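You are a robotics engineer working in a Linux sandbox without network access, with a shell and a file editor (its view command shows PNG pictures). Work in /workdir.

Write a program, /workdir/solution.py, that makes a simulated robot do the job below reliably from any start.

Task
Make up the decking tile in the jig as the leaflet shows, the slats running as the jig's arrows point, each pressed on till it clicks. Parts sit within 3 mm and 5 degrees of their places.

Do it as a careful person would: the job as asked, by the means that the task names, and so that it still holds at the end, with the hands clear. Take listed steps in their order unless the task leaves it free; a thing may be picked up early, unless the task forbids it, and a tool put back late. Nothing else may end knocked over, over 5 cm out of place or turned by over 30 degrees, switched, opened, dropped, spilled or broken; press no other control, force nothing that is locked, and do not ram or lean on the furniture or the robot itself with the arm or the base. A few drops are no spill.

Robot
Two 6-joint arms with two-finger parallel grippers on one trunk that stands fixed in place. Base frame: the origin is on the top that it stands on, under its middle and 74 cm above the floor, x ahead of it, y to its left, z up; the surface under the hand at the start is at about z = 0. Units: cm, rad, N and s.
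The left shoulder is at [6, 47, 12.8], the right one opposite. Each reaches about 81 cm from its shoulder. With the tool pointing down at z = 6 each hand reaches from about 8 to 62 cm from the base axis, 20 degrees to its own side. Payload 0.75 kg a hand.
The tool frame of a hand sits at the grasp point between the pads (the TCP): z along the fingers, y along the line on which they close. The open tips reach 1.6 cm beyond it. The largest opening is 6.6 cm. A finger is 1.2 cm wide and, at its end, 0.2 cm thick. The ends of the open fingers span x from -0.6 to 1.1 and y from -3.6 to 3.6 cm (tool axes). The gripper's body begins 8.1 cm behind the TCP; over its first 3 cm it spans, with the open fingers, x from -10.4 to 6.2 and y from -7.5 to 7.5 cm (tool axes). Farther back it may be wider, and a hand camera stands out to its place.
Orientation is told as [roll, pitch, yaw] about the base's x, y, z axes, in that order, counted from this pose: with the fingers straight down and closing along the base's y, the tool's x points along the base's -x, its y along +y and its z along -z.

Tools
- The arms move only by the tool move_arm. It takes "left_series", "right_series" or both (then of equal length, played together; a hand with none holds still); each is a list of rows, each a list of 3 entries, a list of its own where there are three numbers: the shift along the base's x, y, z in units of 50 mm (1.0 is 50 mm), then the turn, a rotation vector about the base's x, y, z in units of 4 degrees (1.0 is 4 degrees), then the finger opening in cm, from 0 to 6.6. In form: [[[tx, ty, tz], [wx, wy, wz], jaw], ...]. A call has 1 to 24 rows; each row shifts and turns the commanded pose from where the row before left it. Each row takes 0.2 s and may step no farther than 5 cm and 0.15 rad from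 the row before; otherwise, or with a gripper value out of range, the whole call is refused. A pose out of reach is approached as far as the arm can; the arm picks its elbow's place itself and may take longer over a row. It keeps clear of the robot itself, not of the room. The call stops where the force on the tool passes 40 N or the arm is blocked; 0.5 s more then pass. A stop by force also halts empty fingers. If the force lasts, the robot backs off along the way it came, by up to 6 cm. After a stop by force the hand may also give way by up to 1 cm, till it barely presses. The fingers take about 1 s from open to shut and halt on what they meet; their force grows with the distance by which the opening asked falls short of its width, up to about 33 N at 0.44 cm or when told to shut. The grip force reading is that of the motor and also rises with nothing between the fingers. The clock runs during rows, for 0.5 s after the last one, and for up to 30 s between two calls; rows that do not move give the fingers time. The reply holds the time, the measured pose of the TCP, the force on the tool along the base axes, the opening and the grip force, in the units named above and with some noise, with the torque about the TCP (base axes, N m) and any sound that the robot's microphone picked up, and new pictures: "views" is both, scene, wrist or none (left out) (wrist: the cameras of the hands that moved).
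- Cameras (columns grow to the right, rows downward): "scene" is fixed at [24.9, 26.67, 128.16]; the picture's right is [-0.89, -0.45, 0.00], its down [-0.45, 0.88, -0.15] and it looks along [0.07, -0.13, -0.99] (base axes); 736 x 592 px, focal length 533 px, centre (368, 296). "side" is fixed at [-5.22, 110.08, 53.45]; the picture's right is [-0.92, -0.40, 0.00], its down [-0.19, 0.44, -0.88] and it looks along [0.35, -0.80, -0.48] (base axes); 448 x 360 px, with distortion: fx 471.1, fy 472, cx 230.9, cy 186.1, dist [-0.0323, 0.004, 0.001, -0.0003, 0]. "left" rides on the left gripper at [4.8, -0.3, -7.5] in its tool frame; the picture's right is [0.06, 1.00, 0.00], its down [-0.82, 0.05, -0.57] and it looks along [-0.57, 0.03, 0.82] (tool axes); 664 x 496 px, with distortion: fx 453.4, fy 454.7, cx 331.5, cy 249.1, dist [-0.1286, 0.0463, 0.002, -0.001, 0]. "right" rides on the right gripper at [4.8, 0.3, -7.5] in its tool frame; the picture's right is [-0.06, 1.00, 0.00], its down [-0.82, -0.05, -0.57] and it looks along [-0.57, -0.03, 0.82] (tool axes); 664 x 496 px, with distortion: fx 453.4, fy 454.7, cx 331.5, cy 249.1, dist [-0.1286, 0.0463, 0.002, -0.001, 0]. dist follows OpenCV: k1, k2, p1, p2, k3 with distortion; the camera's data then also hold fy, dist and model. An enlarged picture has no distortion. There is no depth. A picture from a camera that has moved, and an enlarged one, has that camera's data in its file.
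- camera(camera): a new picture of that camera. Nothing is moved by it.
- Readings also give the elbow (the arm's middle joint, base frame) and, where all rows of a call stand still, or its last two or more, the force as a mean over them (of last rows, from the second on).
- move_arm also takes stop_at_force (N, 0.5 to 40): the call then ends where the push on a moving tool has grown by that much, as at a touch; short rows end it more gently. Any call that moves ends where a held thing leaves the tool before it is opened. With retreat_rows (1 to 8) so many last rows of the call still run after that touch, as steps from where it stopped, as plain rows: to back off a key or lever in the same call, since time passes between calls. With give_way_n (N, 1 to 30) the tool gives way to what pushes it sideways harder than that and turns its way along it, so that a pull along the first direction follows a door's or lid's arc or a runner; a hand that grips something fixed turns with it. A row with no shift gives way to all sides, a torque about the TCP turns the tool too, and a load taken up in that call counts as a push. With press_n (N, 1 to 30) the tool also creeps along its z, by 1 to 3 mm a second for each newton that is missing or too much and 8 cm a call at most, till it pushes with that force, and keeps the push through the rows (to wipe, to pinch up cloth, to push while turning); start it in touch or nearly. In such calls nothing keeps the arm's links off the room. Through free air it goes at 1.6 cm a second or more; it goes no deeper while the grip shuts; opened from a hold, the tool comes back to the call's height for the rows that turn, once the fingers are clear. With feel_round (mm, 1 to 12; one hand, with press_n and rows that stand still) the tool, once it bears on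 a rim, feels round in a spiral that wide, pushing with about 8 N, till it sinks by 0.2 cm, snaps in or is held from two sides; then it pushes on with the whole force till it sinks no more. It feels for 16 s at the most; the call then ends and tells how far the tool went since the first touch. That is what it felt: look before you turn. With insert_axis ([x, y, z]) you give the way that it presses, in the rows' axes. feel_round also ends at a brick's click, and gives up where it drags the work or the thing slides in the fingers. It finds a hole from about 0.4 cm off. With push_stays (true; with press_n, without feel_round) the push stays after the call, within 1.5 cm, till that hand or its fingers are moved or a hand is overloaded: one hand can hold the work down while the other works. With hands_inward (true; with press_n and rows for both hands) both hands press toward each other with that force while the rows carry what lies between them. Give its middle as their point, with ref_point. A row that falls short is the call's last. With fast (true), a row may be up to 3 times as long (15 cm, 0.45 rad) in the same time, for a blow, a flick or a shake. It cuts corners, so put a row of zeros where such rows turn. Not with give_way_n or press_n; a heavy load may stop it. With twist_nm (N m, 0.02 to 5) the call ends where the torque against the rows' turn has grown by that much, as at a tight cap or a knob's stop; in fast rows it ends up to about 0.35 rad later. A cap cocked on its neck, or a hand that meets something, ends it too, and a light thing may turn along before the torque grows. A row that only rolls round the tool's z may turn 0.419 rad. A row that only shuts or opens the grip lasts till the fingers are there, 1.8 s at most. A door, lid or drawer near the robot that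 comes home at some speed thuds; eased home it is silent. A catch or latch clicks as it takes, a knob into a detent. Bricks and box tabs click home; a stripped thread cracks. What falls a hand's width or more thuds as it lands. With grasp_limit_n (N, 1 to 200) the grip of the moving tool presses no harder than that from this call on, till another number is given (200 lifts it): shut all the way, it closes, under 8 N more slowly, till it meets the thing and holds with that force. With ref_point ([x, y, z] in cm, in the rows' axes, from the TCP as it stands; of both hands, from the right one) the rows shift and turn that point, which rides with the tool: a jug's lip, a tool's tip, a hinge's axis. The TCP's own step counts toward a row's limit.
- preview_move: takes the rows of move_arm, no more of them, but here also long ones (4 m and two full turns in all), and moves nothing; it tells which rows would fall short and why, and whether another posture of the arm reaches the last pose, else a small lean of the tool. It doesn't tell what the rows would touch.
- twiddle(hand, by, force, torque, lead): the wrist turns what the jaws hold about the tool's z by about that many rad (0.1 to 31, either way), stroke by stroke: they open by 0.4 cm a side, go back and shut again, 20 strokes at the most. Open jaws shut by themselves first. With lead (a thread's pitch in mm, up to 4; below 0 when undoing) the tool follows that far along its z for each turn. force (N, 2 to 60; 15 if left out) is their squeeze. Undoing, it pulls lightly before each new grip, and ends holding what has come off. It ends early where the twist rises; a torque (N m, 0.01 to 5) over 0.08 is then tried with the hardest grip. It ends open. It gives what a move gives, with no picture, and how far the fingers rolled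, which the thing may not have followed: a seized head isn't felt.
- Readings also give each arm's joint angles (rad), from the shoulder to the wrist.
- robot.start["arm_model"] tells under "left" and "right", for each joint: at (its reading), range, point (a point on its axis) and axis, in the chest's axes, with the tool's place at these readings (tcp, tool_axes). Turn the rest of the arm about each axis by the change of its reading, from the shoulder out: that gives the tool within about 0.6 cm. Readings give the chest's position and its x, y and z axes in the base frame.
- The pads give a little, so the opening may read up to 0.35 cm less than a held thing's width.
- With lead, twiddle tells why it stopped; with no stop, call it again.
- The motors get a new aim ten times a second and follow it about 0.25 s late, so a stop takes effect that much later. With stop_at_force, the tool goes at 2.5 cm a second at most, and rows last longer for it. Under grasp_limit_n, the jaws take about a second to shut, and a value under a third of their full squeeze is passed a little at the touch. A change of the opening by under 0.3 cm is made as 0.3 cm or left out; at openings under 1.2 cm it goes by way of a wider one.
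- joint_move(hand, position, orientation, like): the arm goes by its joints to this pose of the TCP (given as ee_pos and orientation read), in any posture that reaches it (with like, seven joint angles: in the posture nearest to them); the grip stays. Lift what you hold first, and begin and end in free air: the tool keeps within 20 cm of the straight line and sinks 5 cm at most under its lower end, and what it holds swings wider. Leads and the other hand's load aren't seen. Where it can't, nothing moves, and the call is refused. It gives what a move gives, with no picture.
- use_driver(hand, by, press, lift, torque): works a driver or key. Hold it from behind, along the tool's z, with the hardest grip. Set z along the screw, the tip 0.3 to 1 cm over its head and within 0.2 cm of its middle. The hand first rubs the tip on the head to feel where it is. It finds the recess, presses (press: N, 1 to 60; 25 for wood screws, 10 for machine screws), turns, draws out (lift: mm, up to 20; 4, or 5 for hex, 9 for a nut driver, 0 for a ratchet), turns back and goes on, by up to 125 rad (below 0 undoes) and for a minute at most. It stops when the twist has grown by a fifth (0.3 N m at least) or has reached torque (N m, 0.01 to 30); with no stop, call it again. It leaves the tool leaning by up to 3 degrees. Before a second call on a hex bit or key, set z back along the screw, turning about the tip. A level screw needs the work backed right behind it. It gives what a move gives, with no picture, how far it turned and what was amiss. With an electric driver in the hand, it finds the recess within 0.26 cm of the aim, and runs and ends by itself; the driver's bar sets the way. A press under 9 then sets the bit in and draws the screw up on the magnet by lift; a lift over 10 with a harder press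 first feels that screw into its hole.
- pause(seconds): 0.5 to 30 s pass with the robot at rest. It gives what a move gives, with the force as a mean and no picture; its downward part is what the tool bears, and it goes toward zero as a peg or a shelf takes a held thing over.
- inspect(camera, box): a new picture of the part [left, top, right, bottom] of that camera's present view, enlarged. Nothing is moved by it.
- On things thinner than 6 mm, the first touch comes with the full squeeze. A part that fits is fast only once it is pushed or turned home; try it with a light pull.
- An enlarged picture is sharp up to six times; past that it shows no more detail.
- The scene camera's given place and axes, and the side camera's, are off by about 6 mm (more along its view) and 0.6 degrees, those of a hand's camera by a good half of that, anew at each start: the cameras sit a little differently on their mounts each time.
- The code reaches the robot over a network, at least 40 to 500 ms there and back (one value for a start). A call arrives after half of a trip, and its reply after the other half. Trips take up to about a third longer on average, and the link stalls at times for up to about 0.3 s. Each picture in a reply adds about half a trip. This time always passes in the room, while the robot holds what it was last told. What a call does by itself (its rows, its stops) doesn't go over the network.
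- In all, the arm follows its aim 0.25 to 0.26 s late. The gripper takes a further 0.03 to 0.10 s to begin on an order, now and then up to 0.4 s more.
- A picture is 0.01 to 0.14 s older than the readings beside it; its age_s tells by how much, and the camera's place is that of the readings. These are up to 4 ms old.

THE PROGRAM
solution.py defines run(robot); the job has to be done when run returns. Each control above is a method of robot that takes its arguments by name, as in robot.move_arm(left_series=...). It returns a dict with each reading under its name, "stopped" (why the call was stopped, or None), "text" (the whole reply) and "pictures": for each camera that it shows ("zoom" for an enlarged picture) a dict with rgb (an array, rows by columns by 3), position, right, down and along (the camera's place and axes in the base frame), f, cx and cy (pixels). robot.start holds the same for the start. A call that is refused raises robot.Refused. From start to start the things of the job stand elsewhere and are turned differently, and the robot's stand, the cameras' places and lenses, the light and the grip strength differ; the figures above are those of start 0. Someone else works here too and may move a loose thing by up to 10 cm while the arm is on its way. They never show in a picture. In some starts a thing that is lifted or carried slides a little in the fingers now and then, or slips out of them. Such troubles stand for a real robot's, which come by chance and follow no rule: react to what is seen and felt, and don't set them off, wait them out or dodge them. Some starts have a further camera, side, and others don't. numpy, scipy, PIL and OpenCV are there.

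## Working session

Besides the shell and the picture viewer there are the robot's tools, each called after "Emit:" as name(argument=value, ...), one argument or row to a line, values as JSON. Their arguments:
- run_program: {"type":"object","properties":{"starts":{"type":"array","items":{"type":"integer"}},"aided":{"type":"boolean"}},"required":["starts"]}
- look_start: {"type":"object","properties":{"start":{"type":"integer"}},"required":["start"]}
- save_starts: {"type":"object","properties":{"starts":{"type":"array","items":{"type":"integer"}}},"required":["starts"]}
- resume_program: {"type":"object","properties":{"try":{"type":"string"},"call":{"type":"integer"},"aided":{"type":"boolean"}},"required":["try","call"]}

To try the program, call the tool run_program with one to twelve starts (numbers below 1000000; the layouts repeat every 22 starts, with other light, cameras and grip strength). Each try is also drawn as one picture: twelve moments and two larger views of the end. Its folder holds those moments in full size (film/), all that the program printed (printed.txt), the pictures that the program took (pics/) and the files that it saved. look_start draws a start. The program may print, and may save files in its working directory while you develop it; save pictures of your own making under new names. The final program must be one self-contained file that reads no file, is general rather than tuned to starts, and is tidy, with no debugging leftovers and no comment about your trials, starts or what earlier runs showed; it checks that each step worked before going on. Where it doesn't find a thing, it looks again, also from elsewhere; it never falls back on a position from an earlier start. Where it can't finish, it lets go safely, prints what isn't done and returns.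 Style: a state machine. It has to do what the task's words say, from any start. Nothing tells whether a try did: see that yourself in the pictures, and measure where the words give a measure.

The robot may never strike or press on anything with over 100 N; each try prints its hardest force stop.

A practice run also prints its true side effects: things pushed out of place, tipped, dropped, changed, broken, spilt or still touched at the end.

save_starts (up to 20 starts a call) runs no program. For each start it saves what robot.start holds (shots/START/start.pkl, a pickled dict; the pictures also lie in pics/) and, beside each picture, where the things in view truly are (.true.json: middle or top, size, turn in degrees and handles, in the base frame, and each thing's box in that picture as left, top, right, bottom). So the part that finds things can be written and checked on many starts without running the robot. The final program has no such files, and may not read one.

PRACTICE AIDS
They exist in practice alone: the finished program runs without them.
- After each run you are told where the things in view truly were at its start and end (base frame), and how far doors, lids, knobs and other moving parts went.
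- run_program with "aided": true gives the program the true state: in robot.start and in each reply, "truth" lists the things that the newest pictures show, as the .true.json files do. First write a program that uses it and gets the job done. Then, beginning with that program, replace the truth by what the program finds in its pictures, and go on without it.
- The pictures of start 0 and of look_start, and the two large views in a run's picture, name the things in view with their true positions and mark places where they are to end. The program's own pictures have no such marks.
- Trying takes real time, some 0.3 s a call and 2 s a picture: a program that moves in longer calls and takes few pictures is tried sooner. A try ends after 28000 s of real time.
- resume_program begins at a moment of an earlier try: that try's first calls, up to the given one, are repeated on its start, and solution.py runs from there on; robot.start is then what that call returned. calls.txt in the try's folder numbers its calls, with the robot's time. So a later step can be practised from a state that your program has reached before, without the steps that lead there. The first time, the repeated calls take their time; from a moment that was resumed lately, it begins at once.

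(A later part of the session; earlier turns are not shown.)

View /workdir/tmp/a.png

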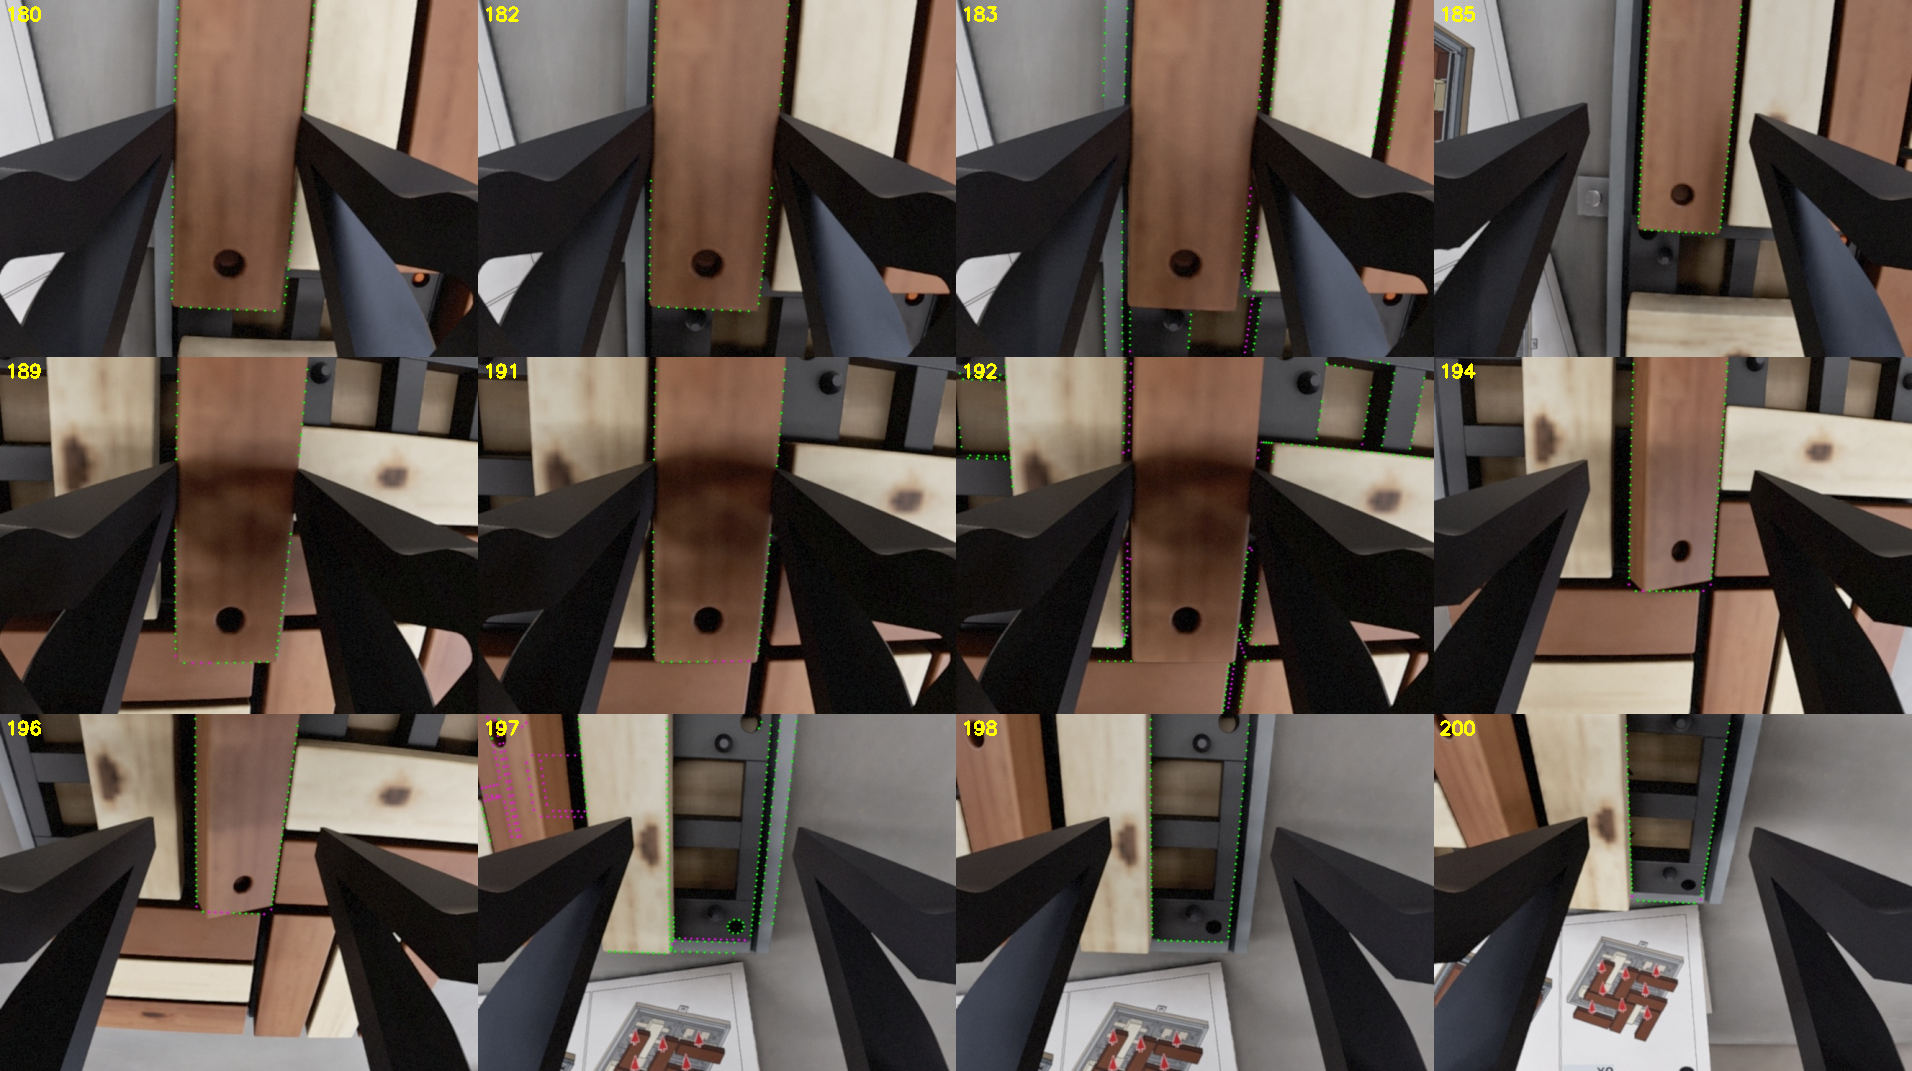

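```bash
cd /workdir; grep -h -B7 -A4 "CARRY -> SURVEY" runs/024*/log.txt | grep -E "==|#[0-9]+ stop|!!|^--" | cut -c1-150; sed -n '/^PLAN #40[0-9]/,/^PLAN #423/p' runs/024_start1/log.txt | cut -c1-150; grep -E "^ *(41[89]|42[0-3])[ :.]" runs/024_start1/calls.txt | cut -c1-400
```

```text
    #419 stopped in row 7 (left hand): the held thing left the tool
  !! CARRY -> SURVEY
  == dark13 [15.9 -2.2 0 67.8 0] left pitch 20 off [0 0 0.9] 
--
    #149 stopped in row 20 (right hand): the held thing left the tool
  !! CARRY -> SURVEY
  == pale5 [33.1 -8.2 1.8 -0.1 0] right pitch 0 off [0 0 0.4] PERCHED
--
    #401 stopped in row 1 (left hand): the held thing left the tool
  !! CARRY -> SURVEY
  == dark10 [19.4 5.5 0 86.1 0] left pitch 0 off [0 0 0.8] 
--
    #209 stopped in row 16 (right hand): the held thing left the tool
  !! CARRY -> SURVEY
  == pale8 [29.9 -46.2 0 14 0] right pitch 0 off [0 0 0.4] 
--
    #216 stopped in row 2 (right hand): the held thing left the tool
  !! CARRY -> SURVEY
  == pale8 [25.6 -39.3 0 71.5 0] right pitch 0 off [0 0 0.4] 
--
    #95 stopped in row 5 (right hand): the held thing left the tool
  !! CARRY -> SURVEY
  == mat3 [21.3 13.2 0 17.8 0] right pitch 20 off [0 0 0.5] 
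--
    #201 stopped in row 7 (right hand): the held thing left the tool
  !! CARRY -> SURVEY
  == pale7 [20.6 -12.8 0 96.7 0] right pitch 10 off [0 0 0.4] 
--
    #237 stopped in row 1 (right hand): the held thing left the tool
  !! CARRY -> SURVEY
  == pale8 [30.6 -41.2 0 88.9 0] right pitch -30 off [0 0 0.6] 
--
    #269 stopped in row 2 (right hand): the held thing left the tool
  !! CARRY -> SURVEY
  == dark9 [24.5 -54.8 0 33 0] right pitch 0 off [0 0 0.8] 
--
    #39 stopped in row 19 (left hand): the held thing left the tool
  !! CARRY -> SURVEY
  == joiner0 [38.2 14.3 1.4 22.4 0] left pitch 0 off [0 0 0.1] PERCHED
--
    #35 stopped in row 7 (left hand): the held thing left the tool
  !! CARRY -> SURVEY
--
    #346 stopped in row 1 (right hand): the held thing left the tool
  !! CARRY -> SURVEY
418 1162.0 s move_arm
419 1164.8 s move_arm
420 1166.5 s move_arm
421 1171.2 s move_arm
422 1177.0 s move_arm
423 1177.5 s camera
```

```bash
cd /workdir; awk '/^PLAN #4[78][0-9]/{f=1} f' runs/024_start4/log.txt | cut -c1-150 | head -105; grep -B22 "CHECK -> PLAN" runs/024_start14/log.txt | cut -c1-150
```

```text
PLAN #477 t=974 call=899 sim=1218
  == dark12 [19.9 -4.9 0 90.5 0] left pitch 10 off [0 0 0.8] 
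APPROACH #477 t=975 call=899 sim=1218
    ov182 #480  dark12  1.00 [1.2 0.3 -0.5 0 0 -0.1]
GRIP #480 t=983 call=907 sim=1234
    settle 0.4 in 1 [0.7 -0.3 -0.2 0.2 0.6 -0.2]
    grip 0 -> 3.51
    ov183 #484  dark12  1.00 [0.7 0.2 0 0 0.1 0.1]
    in hand [1.1 0.5 0.4 0.3 -0.5 -0.2]
CARRY #485 t=987 call=911 sim=1241
    to [43.7 20.3 2.9 179.7 0.1]
SEAT #488 t=999 call=922 sim=1257
    ov184 #488  dark12  0.90 [12.2 -0.3 -1.9 0.2 -0.6 0.2]
    ov185 #488  jig  0.99 [-0.1 -0.2 -0.3 0.1 -0.1 0]
    settle 0.4 in 1 [-0.2 0 0.6 -0.3 0.8 -0.2]
    ov186 #490  dark12  0.89 [-1.3 0.3 -1.4 -0.1 1.6 0.3]
    ov187 #490  dark12 tight 0.00 [0.3 0.1 -0.2 0 0.2 0.1]
    ov188 #490  jig  0.75 [0 0 0.2 0.1 0 -0.1]
    settle 2.5 in 4 [2 0 0.7 -0.7 -0.5 -0.1]
    release at [2 0 12.2 -0.7 -0.5 -0.1] TRUE[-10 -0.1 11 0] F [-3.2, 1.7, 1.0] held 3.48 mat [0.7 -1.1 -0.1]
    grip 5.0 -> 5.0
CHECK #496 t=1008 call=931 sim=1268
    ov189 #496  jig  0.89 [0.2 -0.1 0.1 0 0 0.1]
    ov190 #496  dark12  0.89 [2.7 0.4 4.7 -0.4 -0.7 -0.1]
    lies [2.7 0.4 6.2 -0.4 -0.7 -0.1] TRUE[-10 -0.1 7 0] NOT
  !! CHECK -> PLAN
PLAN #496 t=1009 call=931 sim=1268
  == dark12 [43.5 20.1 3.5 179.5 0.7] left pitch 0 off [0 0 0.8] PERCHED
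APPROACH #496 t=1010 call=931 sim=1268
    ov191 #497  jig  0.89 [0.4 -0.1 0.3 -0.1 0 0]
    ov192 #497  dark12  0.93 [-0.6 0 0.1 0 -0.3 -0.1]
GRIP #497 t=1013 call=933 sim=1272
    settle 1.2 in 3 [-0.2 -0.8 -0.8 -1 0.7 0.1]
    grip 0 -> 3.51
    ov193 #503  dark12  0.91 [2.4 2 -2.1 0.6 2.5 1.1]
    in hand [2 -0.4 -5.9 -1 0.6 1.3]
CARRY #504 t=1020 call=940 sim=1281
    to [43.8 20.2 2.9 179.6 0.1]
SEAT #505 t=1022 call=942 sim=1283
    ov194 #505  dark12  0.90 [4 -0.3 1.4 -0.1 0 -0.1]
    ov195 #505  jig  0.98 [0 0.1 -0.1 0 0 0]
    settle 0.2 in 1 [-0.4 0.2 0.6 0.5 0.3 -0.1]
    ov196 #507  dark12  0.94 [-5.7 -0.1 0.4 0.1 0.3 0]
    ov197 #507  jig  0.89 [-0.1 0 0.3 0 0 0]
    settle 1.0 in 3 [0.5 0.8 0.3 -0.2 0 -0.4]
    release at [0.5 0.8 11.8 -0.2 0 -0.4] TRUE[-13 0.5 12 -1] F [6.8, -4.2, -3.2] held 3.51 mat [0.3 0 -0.2]
    grip 5.0 -> 5.0
CHECK #512 t=1031 call=950 sim=1293
    ov198 #512  jig  0.85 [0.4 -0.1 0.2 -0.1 0 0.1]
    ov199 #512  dark12  0.92 [2.4 3.9 3.8 -0.2 -0.6 0.3]
    lies [2.4 4 5.3 -0.2 -0.7 0.3] TRUE[-12.1 3.7 7 0] NOT
  !! CHECK -> PLAN
PLAN #512 t=1031 call=950 sim=1293
  == dark12 [43.5 19.9 3.4 179.8 0.6] left pitch 20 off [0 0 0.9] PERCHED
APPROACH #512 t=1033 call=950 sim=1293
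    ov200 #513  jig  0.91 [-0.2 -0.2 0.1 -0.1 0.1 0]
    ov201 #513  dark12  0.85 [3.6 1.8 -1.2 -0.4 0.5 0]
GRIP #513 t=1036 call=953 sim=1298
    settle 1.3 in 3 [0.6 -0.3 -0.9 -1.4 0.7 -0.1]
    grip 0 -> 3.59
    ov202 #519  dark12  0.91 [0.4 1.7 -1 0.4 1.2 -0.2]
    in hand [0.5 0.5 -7.5 -1.5 0.3 0]
CARRY #520 t=1044 call=960 sim=1307
    to [47.7 3.6 2.9 90 0.1]
SEAT #523 t=1053 call=969 sim=1321
    ov203 #523  dark12  0.85 [11.4 0.4 4.6 0.1 0 0.1]
    ov204 #523  jig  0.83 [-0.4 -0.5 0.2 -0.1 0.2 -0.1]
    settle 0.3 in 1 [-0.5 -0.2 0.3 -0.4 0.3 0.1]
    ov205 #525  dark12  0.85 [-6.8 0.1 1.9 -0.3 -1.5 0.1]
    ov206 #525  jig  0.91 [-0.3 0 0.3 0.1 0.1 0]
    settle 1.6 in 4 [0.8 0.4 -2.4 0.1 -0.3 0]
    release at [0.8 0.4 9.1 0.1 -0.3 0] TRUE[-23 -1.9 7 0] F [-7.2, 5.2, 0.8] held 3.55 mat [0.7 0.6 0.1]
    grip 5.0 -> 5.03
CHECK #531 t=1063 call=979 sim=1331
    ov207 #531  jig  0.69 [-0.4 0.6 0.8 0 0 -0.1]
    ov208 #531  dark12  0.81 [2.6 -1.3 3.2 0 -0.1 0.1]
    lies [2.5 -1.3 4.7 0 -0.1 0.1] TRUE[-23 -0.7 5 1] OK
PRESS #531 t=1063 call=979 sim=1331
    pressed 26 [-8.4 -4.9 21.9] [1.2, 0.8, 27.8] False
    pressed 30 [-8.1 -7.8 21.9] [-0.8, 1.9, 30.8] False
    pressed 30 [-8 -8.7 22.1] [-2.5, 3.4, 30.3] False
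  !! PRESS -> PLAN
PLAN #543 t=1082 call=997 sim=1354
  == dark12 [47.7 3.9 3.4 90 0.1] left pitch 20 off [0 0 0.9] PERCHED
APPROACH #543 t=1083 call=997 sim=1354
    ov209 #544  jig  0.81 [0.2 0.4 0.2 0.1 0.1 0.2]
    ov210 #544  dark12  0.87 [-3.6 4.2 9.6 0.3 2.6 0.1]
GRIP #544 t=1086 call=999 sim=1358
    settle 2.4 in 3 [1.2 0.6 -1.7 0.8 0.3 -0.1]
    grip 0 -> 0.0
    grip 5.0 -> 5.03
  !! GRIP -> PLAN
PLAN #552 t=1095 call=1008 sim=1369
  == dark12 [47.3 3.6 4.4 90.1 2.7] left pitch -20 off [0 0 0.9] PERCHED
APPROACH #552 t=1096 call=1008 sim=1369
    ov211 #554  jig  0.93 [-1.2 0.5 1.1 0.2 0 0.1]
    ov212 #554  dark12  0.94 [-19.3 0.3 -6.1 -7.2 0.2 -1]
GRIP #554 t=1103 call=1014 sim=1380
    settle 1.8 in 3 [-0.2 1.4 -1.3 -0.8 0.4 -0.8]
    grip 0 -> 3.48
    ov213 #560  dark12  0.98 [-5.7 1.9 -3.3 1.3 0.4 0.5]
    in hand [6.1 1.3 -4.5 5.3 -3.9 0.2]
CARRY #561 t=1112 call=1023 sim=1389
    to [43.7 20.1 2.9 -0.1 0.1]
SEAT #562 t=1116 call=1027 sim=1394
APPROACH #369 t=764 call=703 sim=899
    ov182 #371  dark9  0.99 [-0.6 -1.8 -1.1 0 0 -0.2]
GRIP #371 t=770 call=709 sim=911
    settle 0.4 in 1 [0.1 0 -0.3 0.3 -0.2 -0.1]
    grip 0 -> 3.5
    ov183 #375  dark9  1.00 [0.1 -0.1 -1 0.1 0.1 0]
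    in hand [1 0 -1.3 0.4 0.1 0]
CARRY #376 t=774 call=713 sim=917
    to [27.5 -3.5 2.9 90 0.2]
SEAT #377 t=777 call=716 sim=920
    ov184 #377  dark9  0.88 [-12.1 -0.1 -0.2 -0.4 0.6 0.1]
    ov185 #377  jig  0.97 [0.7 1 -0.6 0.2 -0.2 -0.1]
    settle 0.6 in 1 [-1.2 1 -0.1 -0.4 0.1 0.1]
    ov186 #379  dark9  0.93 [3.6 0.3 0 1.3 -0.4 0]
    ov187 #379  jig  0.92 [0.1 0 -0.1 -0.1 0 0]
    settle 2.2 in 4 [-1.8 0 -0.3 0.2 0.2 0.2]
    release at [1.8 -0.1 11.2 -0.2 -0.2 0.2] TRUE[-5 0 11 0] F [5.2, 10.9, -2.2] held 3.5 mat [-0.3 0.1 0]
    grip 5.0 -> 4.99
CHECK #385 t=788 call=726 sim=930
    ov188 #385  jig  0.95 [0.1 0.3 0.2 -0.1 0 0]
    ov189 #385  dark9  0.99 [-0.4 -0.1 6.1 -0.3 -0.2 0.1]
    lies [0.4 0.1 7.6 0.3 0.2 0.1] TRUE[-5 0 7 0] NOT
  !! CHECK -> PLAN
```

```bash
cd /workdir; wc -l src/*.py dev/*; cat src/10_geometry.py src/20_shapes.py
```

```text
    138 src/10_geometry.py
    260 src/20_shapes.py
    270 src/30_vision.py
    231 src/50_arm.py
    233 src/60_planner.py
    183 src/70_world.py
    411 src/80_job.py
      0 dev/__pycache__
      2 dev/brief.sh
      2 dev/build.py
      3 dev/dev.sh
     92 dev/ex1.py
     23 dev/ex2.py
     29 dev/expl.py
     10 dev/gather.py
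    102 dev/hooks.py
     32 dev/kin.py
     45 dev/lib.py
     11 dev/ov.py
     16 dev/prev.py
     76 dev/vis.py
   2169 total
import collections
import enum
import itertools

import cv2
import numpy as np

# ---------------------------------------------------------------- geometry (cm, rad)

DOWN = np.diag([-1.0, 1.0, -1.0])  # tool axes with the fingers straight down


def rot_x(a):
    c, s = np.cos(a), np.sin(a)
    return np.array([[1, 0, 0], [0, c, -s], [0, s, c]])


def rot_y(a):
    c, s = np.cos(a), np.sin(a)
    return np.array([[c, 0, s], [0, 1, 0], [-s, 0, c]])


def rot_z(a):
    c, s = np.cos(a), np.sin(a)
    return np.array([[c, -s, 0], [s, c, 0], [0, 0, 1]])


def rotation(vector):
    return cv2.Rodrigues(np.array(vector, float))[0]


def rotation_vector(R):
    axis = np.array([R[2, 1] - R[1, 2], R[0, 2] - R[2, 0], R[1, 0] - R[0, 1]]) / 2
    sine, cosine = np.linalg.norm(axis), (np.trace(R) - 1) / 2
    if cosine < -0.9:
        return cv2.Rodrigues(np.ascontiguousarray(R))[0].ravel()
    return axis * np.arctan2(sine, cosine) / max(sine, 1e-12)


def frame(R=np.eye(3), origin=(0, 0, 0)):
    T = np.eye(4)
    T[:3, :3], T[:3, 3] = R, origin
    return T


def level(x, y, z, yaw=0.0):
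    return frame(rot_z(yaw), (x, y, z))


def inverse(T):
    return frame(T[:3, :3].T, -T[:3, :3].T @ T[:3, 3])


def apply(T, points):
    return np.asarray(points) @ T[:3, :3].T + T[:3, 3]


def apply_each(poses, points):
    return points @ poses[..., :3, :3].swapaxes(-1, -2) + poses[..., None, :3, 3]


def nudge(T, step):
    """T shifted by step[:3] and turned by step[3:], in its own axes."""
    return T @ frame(rotation(step[3:]), step[:3])


def difference(A, B):
    """The step that nudges A onto B."""
    D = inverse(A) @ B
    return np.r_[D[:3, 3], rotation_vector(D[:3, :3])]


def shifted(T, by):
    return frame(origin=by) @ T


def raised(T, height):
    return shifted(T, (0, 0, height))


def heading(T):
    return np.arctan2(T[1, 0], T[0, 0])


def levelled(T, height):
    return level(*T[:2, 3], height, heading(T))


def lean(T):
    return np.arccos(np.clip(T[2, 2], -1, 1))


def apart(A, B):
    return np.linalg.norm(A[:2, 3] - B[:2, 3])


def wrap(angle, period=2 * np.pi):
    return (angle + period / 2) % period - period / 2


def penalty(margin, ample):
    """0 where the margin is ample, rising to 1 where there is none, and infinite beyond."""
    return np.where(margin < 0, np.inf, np.square(1 - np.minimum(margin / ample, 1)))


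def spread(shift, height, tilt, turn):
    """Covariance of a pose that is uncertain by these amounts."""
    return np.diag(np.square([shift, shift, height, tilt, tilt, turn]))


def box(x0, x1, y0, y1, z0, z1):
    """A convex solid as six rows (n, d), inside where n . p <= d."""
    return np.array([[1, 0, 0, x1], [-1, 0, 0, -x0], [0, 1, 0, y1],
                     [0, -1, 0, -y0], [0, 0, 1, z1], [0, 0, -1, -z0]], float)


def move_solids(T, solids):
    normals = solids[..., :3] @ T[:3, :3].T
    return np.concatenate([normals, (solids[..., 3] + normals @ T[:3, 3])[..., None]], -1)


def hidden(points, solids):
    """Which points lie behind one of the solids, seen from the origin."""
    if not len(solids) or not len(points):
        return np.zeros(len(points), bool)
    rate = (points @ solids[..., :3].reshape(-1, 3).T).astype('f4').reshape(len(points), -1, 6)
    rate[np.abs(rate) < 1e-9] = 1e-9
    crossing = (solids[..., 3] - 0.004).astype('f4') / rate
    enter = np.where(rate < 0, crossing, 0).max(2)
    leave = np.where(rate > 0, crossing, 1).min(2)
    return (enter < leave).any(1)


def clearance(points, solids):
    """For each point, about how far it is outside the nearest solid."""
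    outside = points @ solids[..., :3].reshape(-1, 3).T - solids[..., 3].ravel()
    return outside.reshape(len(points), -1, 6).max(2).min(1)


# ---------------------------------------------------------------- the parts and the hand

SLAT = np.array([12.0, 3.6, 1.8])
SLAT_PITCH = 4.1
MAT_HALF, MAT_THICK, MAT_CENTRE = 6.2, 1.4, 6.28
PIN_SPAN, PIN_HEIGHT, SLAT_SEAT = 4.25, 0.8, 1.5
BAR_WIDTH = 1.4
JOINER_HALF, JOINER_THICK, JOINER_HEIGHT = 2.5, 0.4, 1.8
JIG_HALF, JIG_FLOOR, RIM_HEIGHT, POCKET_DEPTH = 13.8, 1.4, 1.0, 0.5
ARROW_CENTRE = 7.23
TIP = np.array([0.34, 0.0, 1.6])  # between the fingertips, in the tool frame
TIP_HALF = 0.5
FULL_OPEN = 6.6
CORNERS = list(itertools.product((-1, 1), repeat=2))


class Shape:
    """A thing's model: points along its edges, solids for the room that it takes, and probes.

    A probe is a point just inside the outline and two just outside it, at the top and the foot.
    tint weighs log red, green and blue so that the inside exceeds the outside by 1 or more.
    symmetry is how often the thing looks the same in a full turn.
    """

    def __init__(self, step, tint=(0, 0, 0), symmetry=1):
        self.step, self.tint, self.symmetry = step, np.array(tint, 'f4'), symmetry
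        self.probes = np.zeros((0, 3, 3))
        self.points, self.directions = np.zeros((0, 3)), np.zeros((0, 3))
        self.edge, self.length = np.zeros(0, int), np.zeros(0)
        self.solids = np.zeros((0, 6, 4))

    def add(self, points, directions, length):
        count = len(points)
        self.edge = np.r_[self.edge, np.full(count, self.edge.max(initial=-1) + 1)]
        self.points = np.vstack([self.points, points])
        self.directions = np.vstack([self.directions, directions])
        self.length = np.r_[self.length, np.full(count, length / count)]

    def line(self, a, b, trim=0.15):
        a, b = np.array(a, float), np.array(b, float)
        direction = (b - a) / np.linalg.norm(b - a)
        length = np.linalg.norm(b - a) - 2 * trim
        count = max(1, round(length / self.step))
        along = trim + (np.arange(count) + 0.5) / count * length
        self.add(a + along[:, None] * direction, np.tile(direction, (count, 1)), length)

    def loop(self, corners):
        for a, b in zip(corners, corners[1:] + corners[:1]):
            self.line(a, b)

    def rectangle(self, x0, x1, y0, y1, z):
        self.loop([(x0, y0, z), (x1, y0, z), (x1, y1, z), (x0, y1, z)])

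    def circle(self, x, y, z, radius, count=10):
        a = (np.arange(count) + 0.5) * 2 * np.pi / count
        ring = np.c_[np.cos(a), np.sin(a), np.zeros(count)]
        self.add(radius * ring + (x, y, z), ring @ rot_z(np.pi / 2).T, 2 * np.pi * radius)

    def probe(self, x0, x1, y0, y1, top, counts, inset, foot=0.0):
        """Probes round a rectangle; with a negative inset it is a hole."""
        corners = np.array([(x0, y0), (x1, y0), (x1, y1), (x0, y1)], float)
        for a, b, count in zip(corners, np.roll(corners, -1, 0), counts * 2):
            out = inset * np.array([b[1] - a[1], a[0] - b[0]]) / np.linalg.norm(b - a)
            for t in (np.arange(count) + 1) / (count + 1):
                p = a + t * (b - a)
                self.probes = np.r_[self.probes, [[(*p - out, top), (*p + out, top), (*p + out, foot)]]]

    def solid(self, planes, T=np.eye(4)):
        self.solids = np.concatenate([self.solids, move_solids(T, planes[None])])

    def joined(self, other, T):
        """A copy with another shape fixed to it at T."""
        both = Shape(self.step)
        both.points = np.vstack([self.points, apply(T, other.points)])
        both.directions = np.vstack([self.directions, other.directions @ T[:3, :3].T])
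        both.edge = np.r_[self.edge, other.edge + self.edge.max(initial=-1) + 1]
        both.length = np.r_[self.length, other.length]
        both.solids = np.concatenate([self.solids, move_solids(T, other.solids)])
        return both


def slat_shape(tint):
    """Origin in the middle of the underside, x along the slat. Its edges are rounded."""
    shape = Shape(0.3, tint, 2)
    x, y, z = SLAT / (2, 2, 1) - 0.035
    shape.probe(-x, x, -y, y, z, (6, 4), 0.6)
    shape.rectangle(-x, x, -y, y, z)
    shape.rectangle(-x, x, -y, y, 0.035)
    for i, j in CORNERS:
        shape.line((i * x, j * y, 0), (i * x, j * y, z))
    shape.solid(box(-x, x, -y, y, 0.035, z))
    return shape


def mat_shape():
    """Origin in the middle of the underside, x the way its slats run, y along its bar."""
    shape = Shape(0.35, (-6, -1, 3), 2)
    a, bar, rail, end = MAT_HALF, BAR_WIDTH / 2 - 0.01, 3.61, 5.21
    shape.probe(-a, a, -a, a, MAT_THICK, (4, 4), 0.5)
    shape.probe(bar, rail, -end, end, MAT_THICK, (1, 4), -0.55)
    shape.probe(-rail, -bar, -end, end, MAT_THICK, (1, 4), -0.55)
    for z in (0, MAT_THICK):
        shape.rectangle(-a, a, -a, a, z)
        shape.rectangle(bar, rail, -end, end, z)
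        shape.rectangle(-rail, -bar, -end, end, z)
    for i, j in CORNERS:
        shape.circle(5.3 * i, 5.3 * j, MAT_THICK, 0.46)
    for limits in ((rail, a, -a, a), (-a, -rail, -a, a), (-a, a, end, a), (-a, a, -a, -end),
                   (-bar, bar, -a, a)):
        shape.solid(box(*limits, 0, MAT_THICK))
    for x, y in itertools.product((-PIN_SPAN, PIN_SPAN), (-SLAT_PITCH, 0, SLAT_PITCH)):
        shape.solid(box(x - 0.4, x + 0.4, y - 0.4, y + 0.4, MAT_THICK, MAT_THICK + PIN_HEIGHT))
    return shape


def joiner_shape():
    shape = Shape(0.2, (1.5, 0, -1.5), 4)
    a = JOINER_HALF - 0.02
    shape.probe(-a, a, -a, a, JOINER_THICK, (4, 4), 0.5)
    shape.rectangle(-a, a, -a, a, JOINER_THICK - 0.02)
    shape.rectangle(-a, a, -a, a, 0)
    shape.solid(box(-a, a, -a, a, 0, JOINER_THICK - 0.02))
    for i, j in CORNERS:
        x, y = 0.95 * i, 0.95 * j
        shape.circle(x, y, JOINER_HEIGHT, 0.2, 6)
        shape.solid(box(x - 0.35, x + 0.35, y - 0.35, y + 0.35, 0, JOINER_HEIGHT - 0.2))
    return shape


def jig_shape(arrows=None):
    """Origin in the middle of the floor. arrows: for each quarter, the heading of its arrow."""
    shape = Shape(0.45, (6, 2, -8), 4)
    wall, top, pocket, mouth = 12.6, 13.0, 2.58, 2.77
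    shape.probe(-wall, wall, -wall, wall, 0, (8, 8), 0.7, RIM_HEIGHT)
    shape.rectangle(-wall, wall, -wall, wall, 0)
    shape.rectangle(-pocket, pocket, -pocket, pocket, -0.26)
    for k in range(4):
        side = level(0, 0, 0, k * np.pi / 2)
        for x, z in ((wall, 0.56), (top, 0.98), (JIG_HALF - 0.02, 0.98)):
            shape.line(*apply(side, [(x, -12, z), (x, 12, z)]))
        for planes in (box(wall, JIG_HALF - 0.02, -top, top, -JIG_FLOOR, 0.56),
                       box(top, JIG_HALF - 0.02, -top, top, 0, 0.98),
                       box(pocket, top, -top, top, -JIG_FLOOR, -0.26),
                       box(mouth, top, -top, top, -JIG_FLOOR, 0)):
            shape.solid(planes, side)
    shape.step = 0.25
    for (i, j), yaw in (arrows or {}).items():
        for end in (0, np.pi):
            arrow = level(i * ARROW_CENTRE, j * ARROW_CENTRE, 0, yaw + end)
            shape.loop(list(apply(arrow, [(2.99, 0, 0), (1.81, 0.79, 0), (1.81, -0.79, 0)])))
    return shape


def leaflet_shape():
    """Origin in the middle of its foot; it leans back along x, with a prop behind."""
    shape = Shape(1.0, (2, 2, 2))
    width, height = 21.0, 29.7
    sheet = frame(rot_y(-np.radians(60)))
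    shape.loop(list(apply(sheet, [(0, -width, 0), (height, -width, 0), (height, width, 0), (0, width, 0)])))
    shape.probe(0, height, -width, width, 0, (7, 5), 0.7)
    shape.probes = apply(sheet, shape.probes)
    back = box(0, height / 2 + 1, -width, width, 0, height)
    back[1] = *sheet[:3, 2], -0.01
    shape.solid(back)
    return shape


def finger_shape(opening):
    """The outline of the fingers as the hand's camera sees it, in the tool frame."""
    shape = Shape(0.15)
    for side in (-1, 1):
        front = TIP + (TIP_HALF, side * opening / 2, 0)
        back = TIP + (-TIP_HALF, side * opening / 2, 0)
        outer = front + (0, side * 0.15, 0)
        shape.line(front, back, 0.1)
        shape.line(outer, outer + 2.5 * np.array([0.23, side * 0.375, -1]))
        shape.line(back, back + 3.5 * np.array([-0.281, side * 0.063, -1]))
    return shape


def finger_solids(opening, margin=0.12):
    """Solids round the fingers and their knuckles, in the tool frame."""
    solids = []
    for side in (-1, 1):
        inner = opening / 2
        solids.append([[0, 0, 1, TIP[2] + margin], [0, 0, -1, 7],
                       [1, 0, 0.23, TIP[0] + TIP_HALF + 0.23 * TIP[2] + margin],
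                       [-1, 0, 0.29, TIP_HALF - TIP[0] + 0.29 * TIP[2] + margin],
                       [0, -side, -0.06, margin - inner - 0.06 * TIP[2]],
                       [0, side, 0.38, inner + 0.17 + 0.38 * TIP[2] + margin]])
        solids.append(box(-2, 2.3, *sorted((side * (inner + 0.4), side * 9)), -7, -3.2))
    return np.array(solids, float)


def finger_hull(opening, levels=(0, 1, 2.2, 4)):
    """Points on the outside of the fingers, so far behind their tips, in the tool frame."""
    return np.array([TIP + (x, side * (opening / 2 + y), -back)
                     for back in levels for side in (-1, 1)
                     for x in (-TIP_HALF - 0.28 * back, TIP_HALF + 0.23 * back)
                     for y in (0, 0.17 + 0.375 * back)])


def body_hull():
    """Points on the outside of the gripper's body and its camera, in the tool frame."""
    xs, ys = np.linspace(-10.4, 6.2, 6), np.linspace(-7.5, 7.5, 5)
    face = [(x, y, -8.1) for x in xs for y in ys if x in xs[[0, -1]] or y in ys[[0, -1]]]
    back = [(x, y, -12) for x in xs[[0, -1]] for y in ys[::2]]
    camera = [(x, y, z) for x, z in ((3.1, -8.1), (6.5, -6.3), (7.8, -8.2)) for y in (-2.1, 0, 2.1)]
    knuckles = [(x, y, -4.5) for x in (-2, 2.3) for y in (-5.5, 5.5)]
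    return np.array(face + back + camera + knuckles)


def hand_pose(tip, yaw=0.0, pitch=0.0):
    """The tool with its fingertips at tip. At yaw 0 it closes along y and its camera looks along x;
    a negative pitch lays it back so that the fingers point that way too."""
    return frame(rot_z(yaw) @ rot_y(pitch) @ DOWN, tip) @ frame(origin=-TIP)


def hand_over(point, yaw, pitch):
    """The same, with the lowest edge of the fingertips at the height of the point."""
    return raised(hand_pose(point, yaw, pitch), TIP_HALF * abs(np.sin(pitch)))


class Kind:
    """One kind of part: its model and how it is gripped and let go.

    width is what the fingers grip, opening how far they open before and after.
    Heights are over its place: hover clears its neighbours, and ready what it is set down on.
    leeway is how far along x, y and z it may seem to be off and still lie in its place.
    """

    def __init__(self, name, shape, count, width, opening, squeeze, tip_height, yaw,
                 pitches, offsets, hover, ready, leeway):
        self.name, self.shape, self.count = name, shape, count
        self.width, self.opening, self.squeeze, self.tip_height = width, opening, squeeze, tip_height
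        self.hover, self.ready, self.leeway = hover, ready, leeway
        self.turns = np.array([level(0, 0, 0, 2 * np.pi * k / shape.symmetry) for k in range(shape.symmetry)])
        self.underside = shape.points[shape.points[:, 2] < 0.1][::6]
        grips = [(np.radians(pitch), side * offset) for pitch in pitches for offset in offsets
                 for side in (-1, 1) if side * pitch >= 0 and (offset or side * (pitch or 1) > 0)]
        self.grips = np.array([level(0, 0, 0, yaw) @ hand_over((offset, 0, tip_height), 0, pitch)
                               for pitch, offset in grips])
        self.awkward = np.array([0.3 * (pitch / 0.55) ** 2 + 0.05 * offset ** 2 for pitch, offset in grips])


BODY_HULL = body_hull()
SLAT_HANDLING = dict(width=SLAT[1], opening=5.0, squeeze=200, yaw=0,
                     pitches=(20, 10, 0, -10, -20, -30, -38, -44), offsets=(0, 1.5, 3),
                     hover=2.7, leeway=(0.45, 0.4, 0.58))
JOINER = Kind('joiner', joiner_shape(), 1, width=2 * JOINER_HALF, opening=6.4, squeeze=15,
              tip_height=0.08, yaw=0, pitches=(10, 0, -10, -20, -30), offsets=(0, 1),
              hover=3.0, ready=0.85, leeway=(0.3, 0.3, 0.3))
MAT = Kind('mat', mat_shape(), 4, width=BAR_WIDTH, opening=3.8, squeeze=200,
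           tip_height=0.3, yaw=np.pi / 2, pitches=(20, 10, 0, -10, -20, -30, -38), offsets=(0, 1.5, 3),
           hover=3.2, ready=1.7, leeway=(0.45, 0.45, 0.55))
PALE = Kind('pale slat', slat_shape((-5, 9, -1)), 4, tip_height=0.35, ready=0.8, **SLAT_HANDLING)
# A dark slat is let go with the fingertips just above its neighbours.
DARK = Kind('dark slat', slat_shape((6, -5, -1.5)), 8, tip_height=0.75, ready=1.15, **SLAT_HANDLING)
KINDS = JOINER, MAT, PALE, DARK  # in the leaflet's orderwc: dev/__pycache__: Is a directory
```

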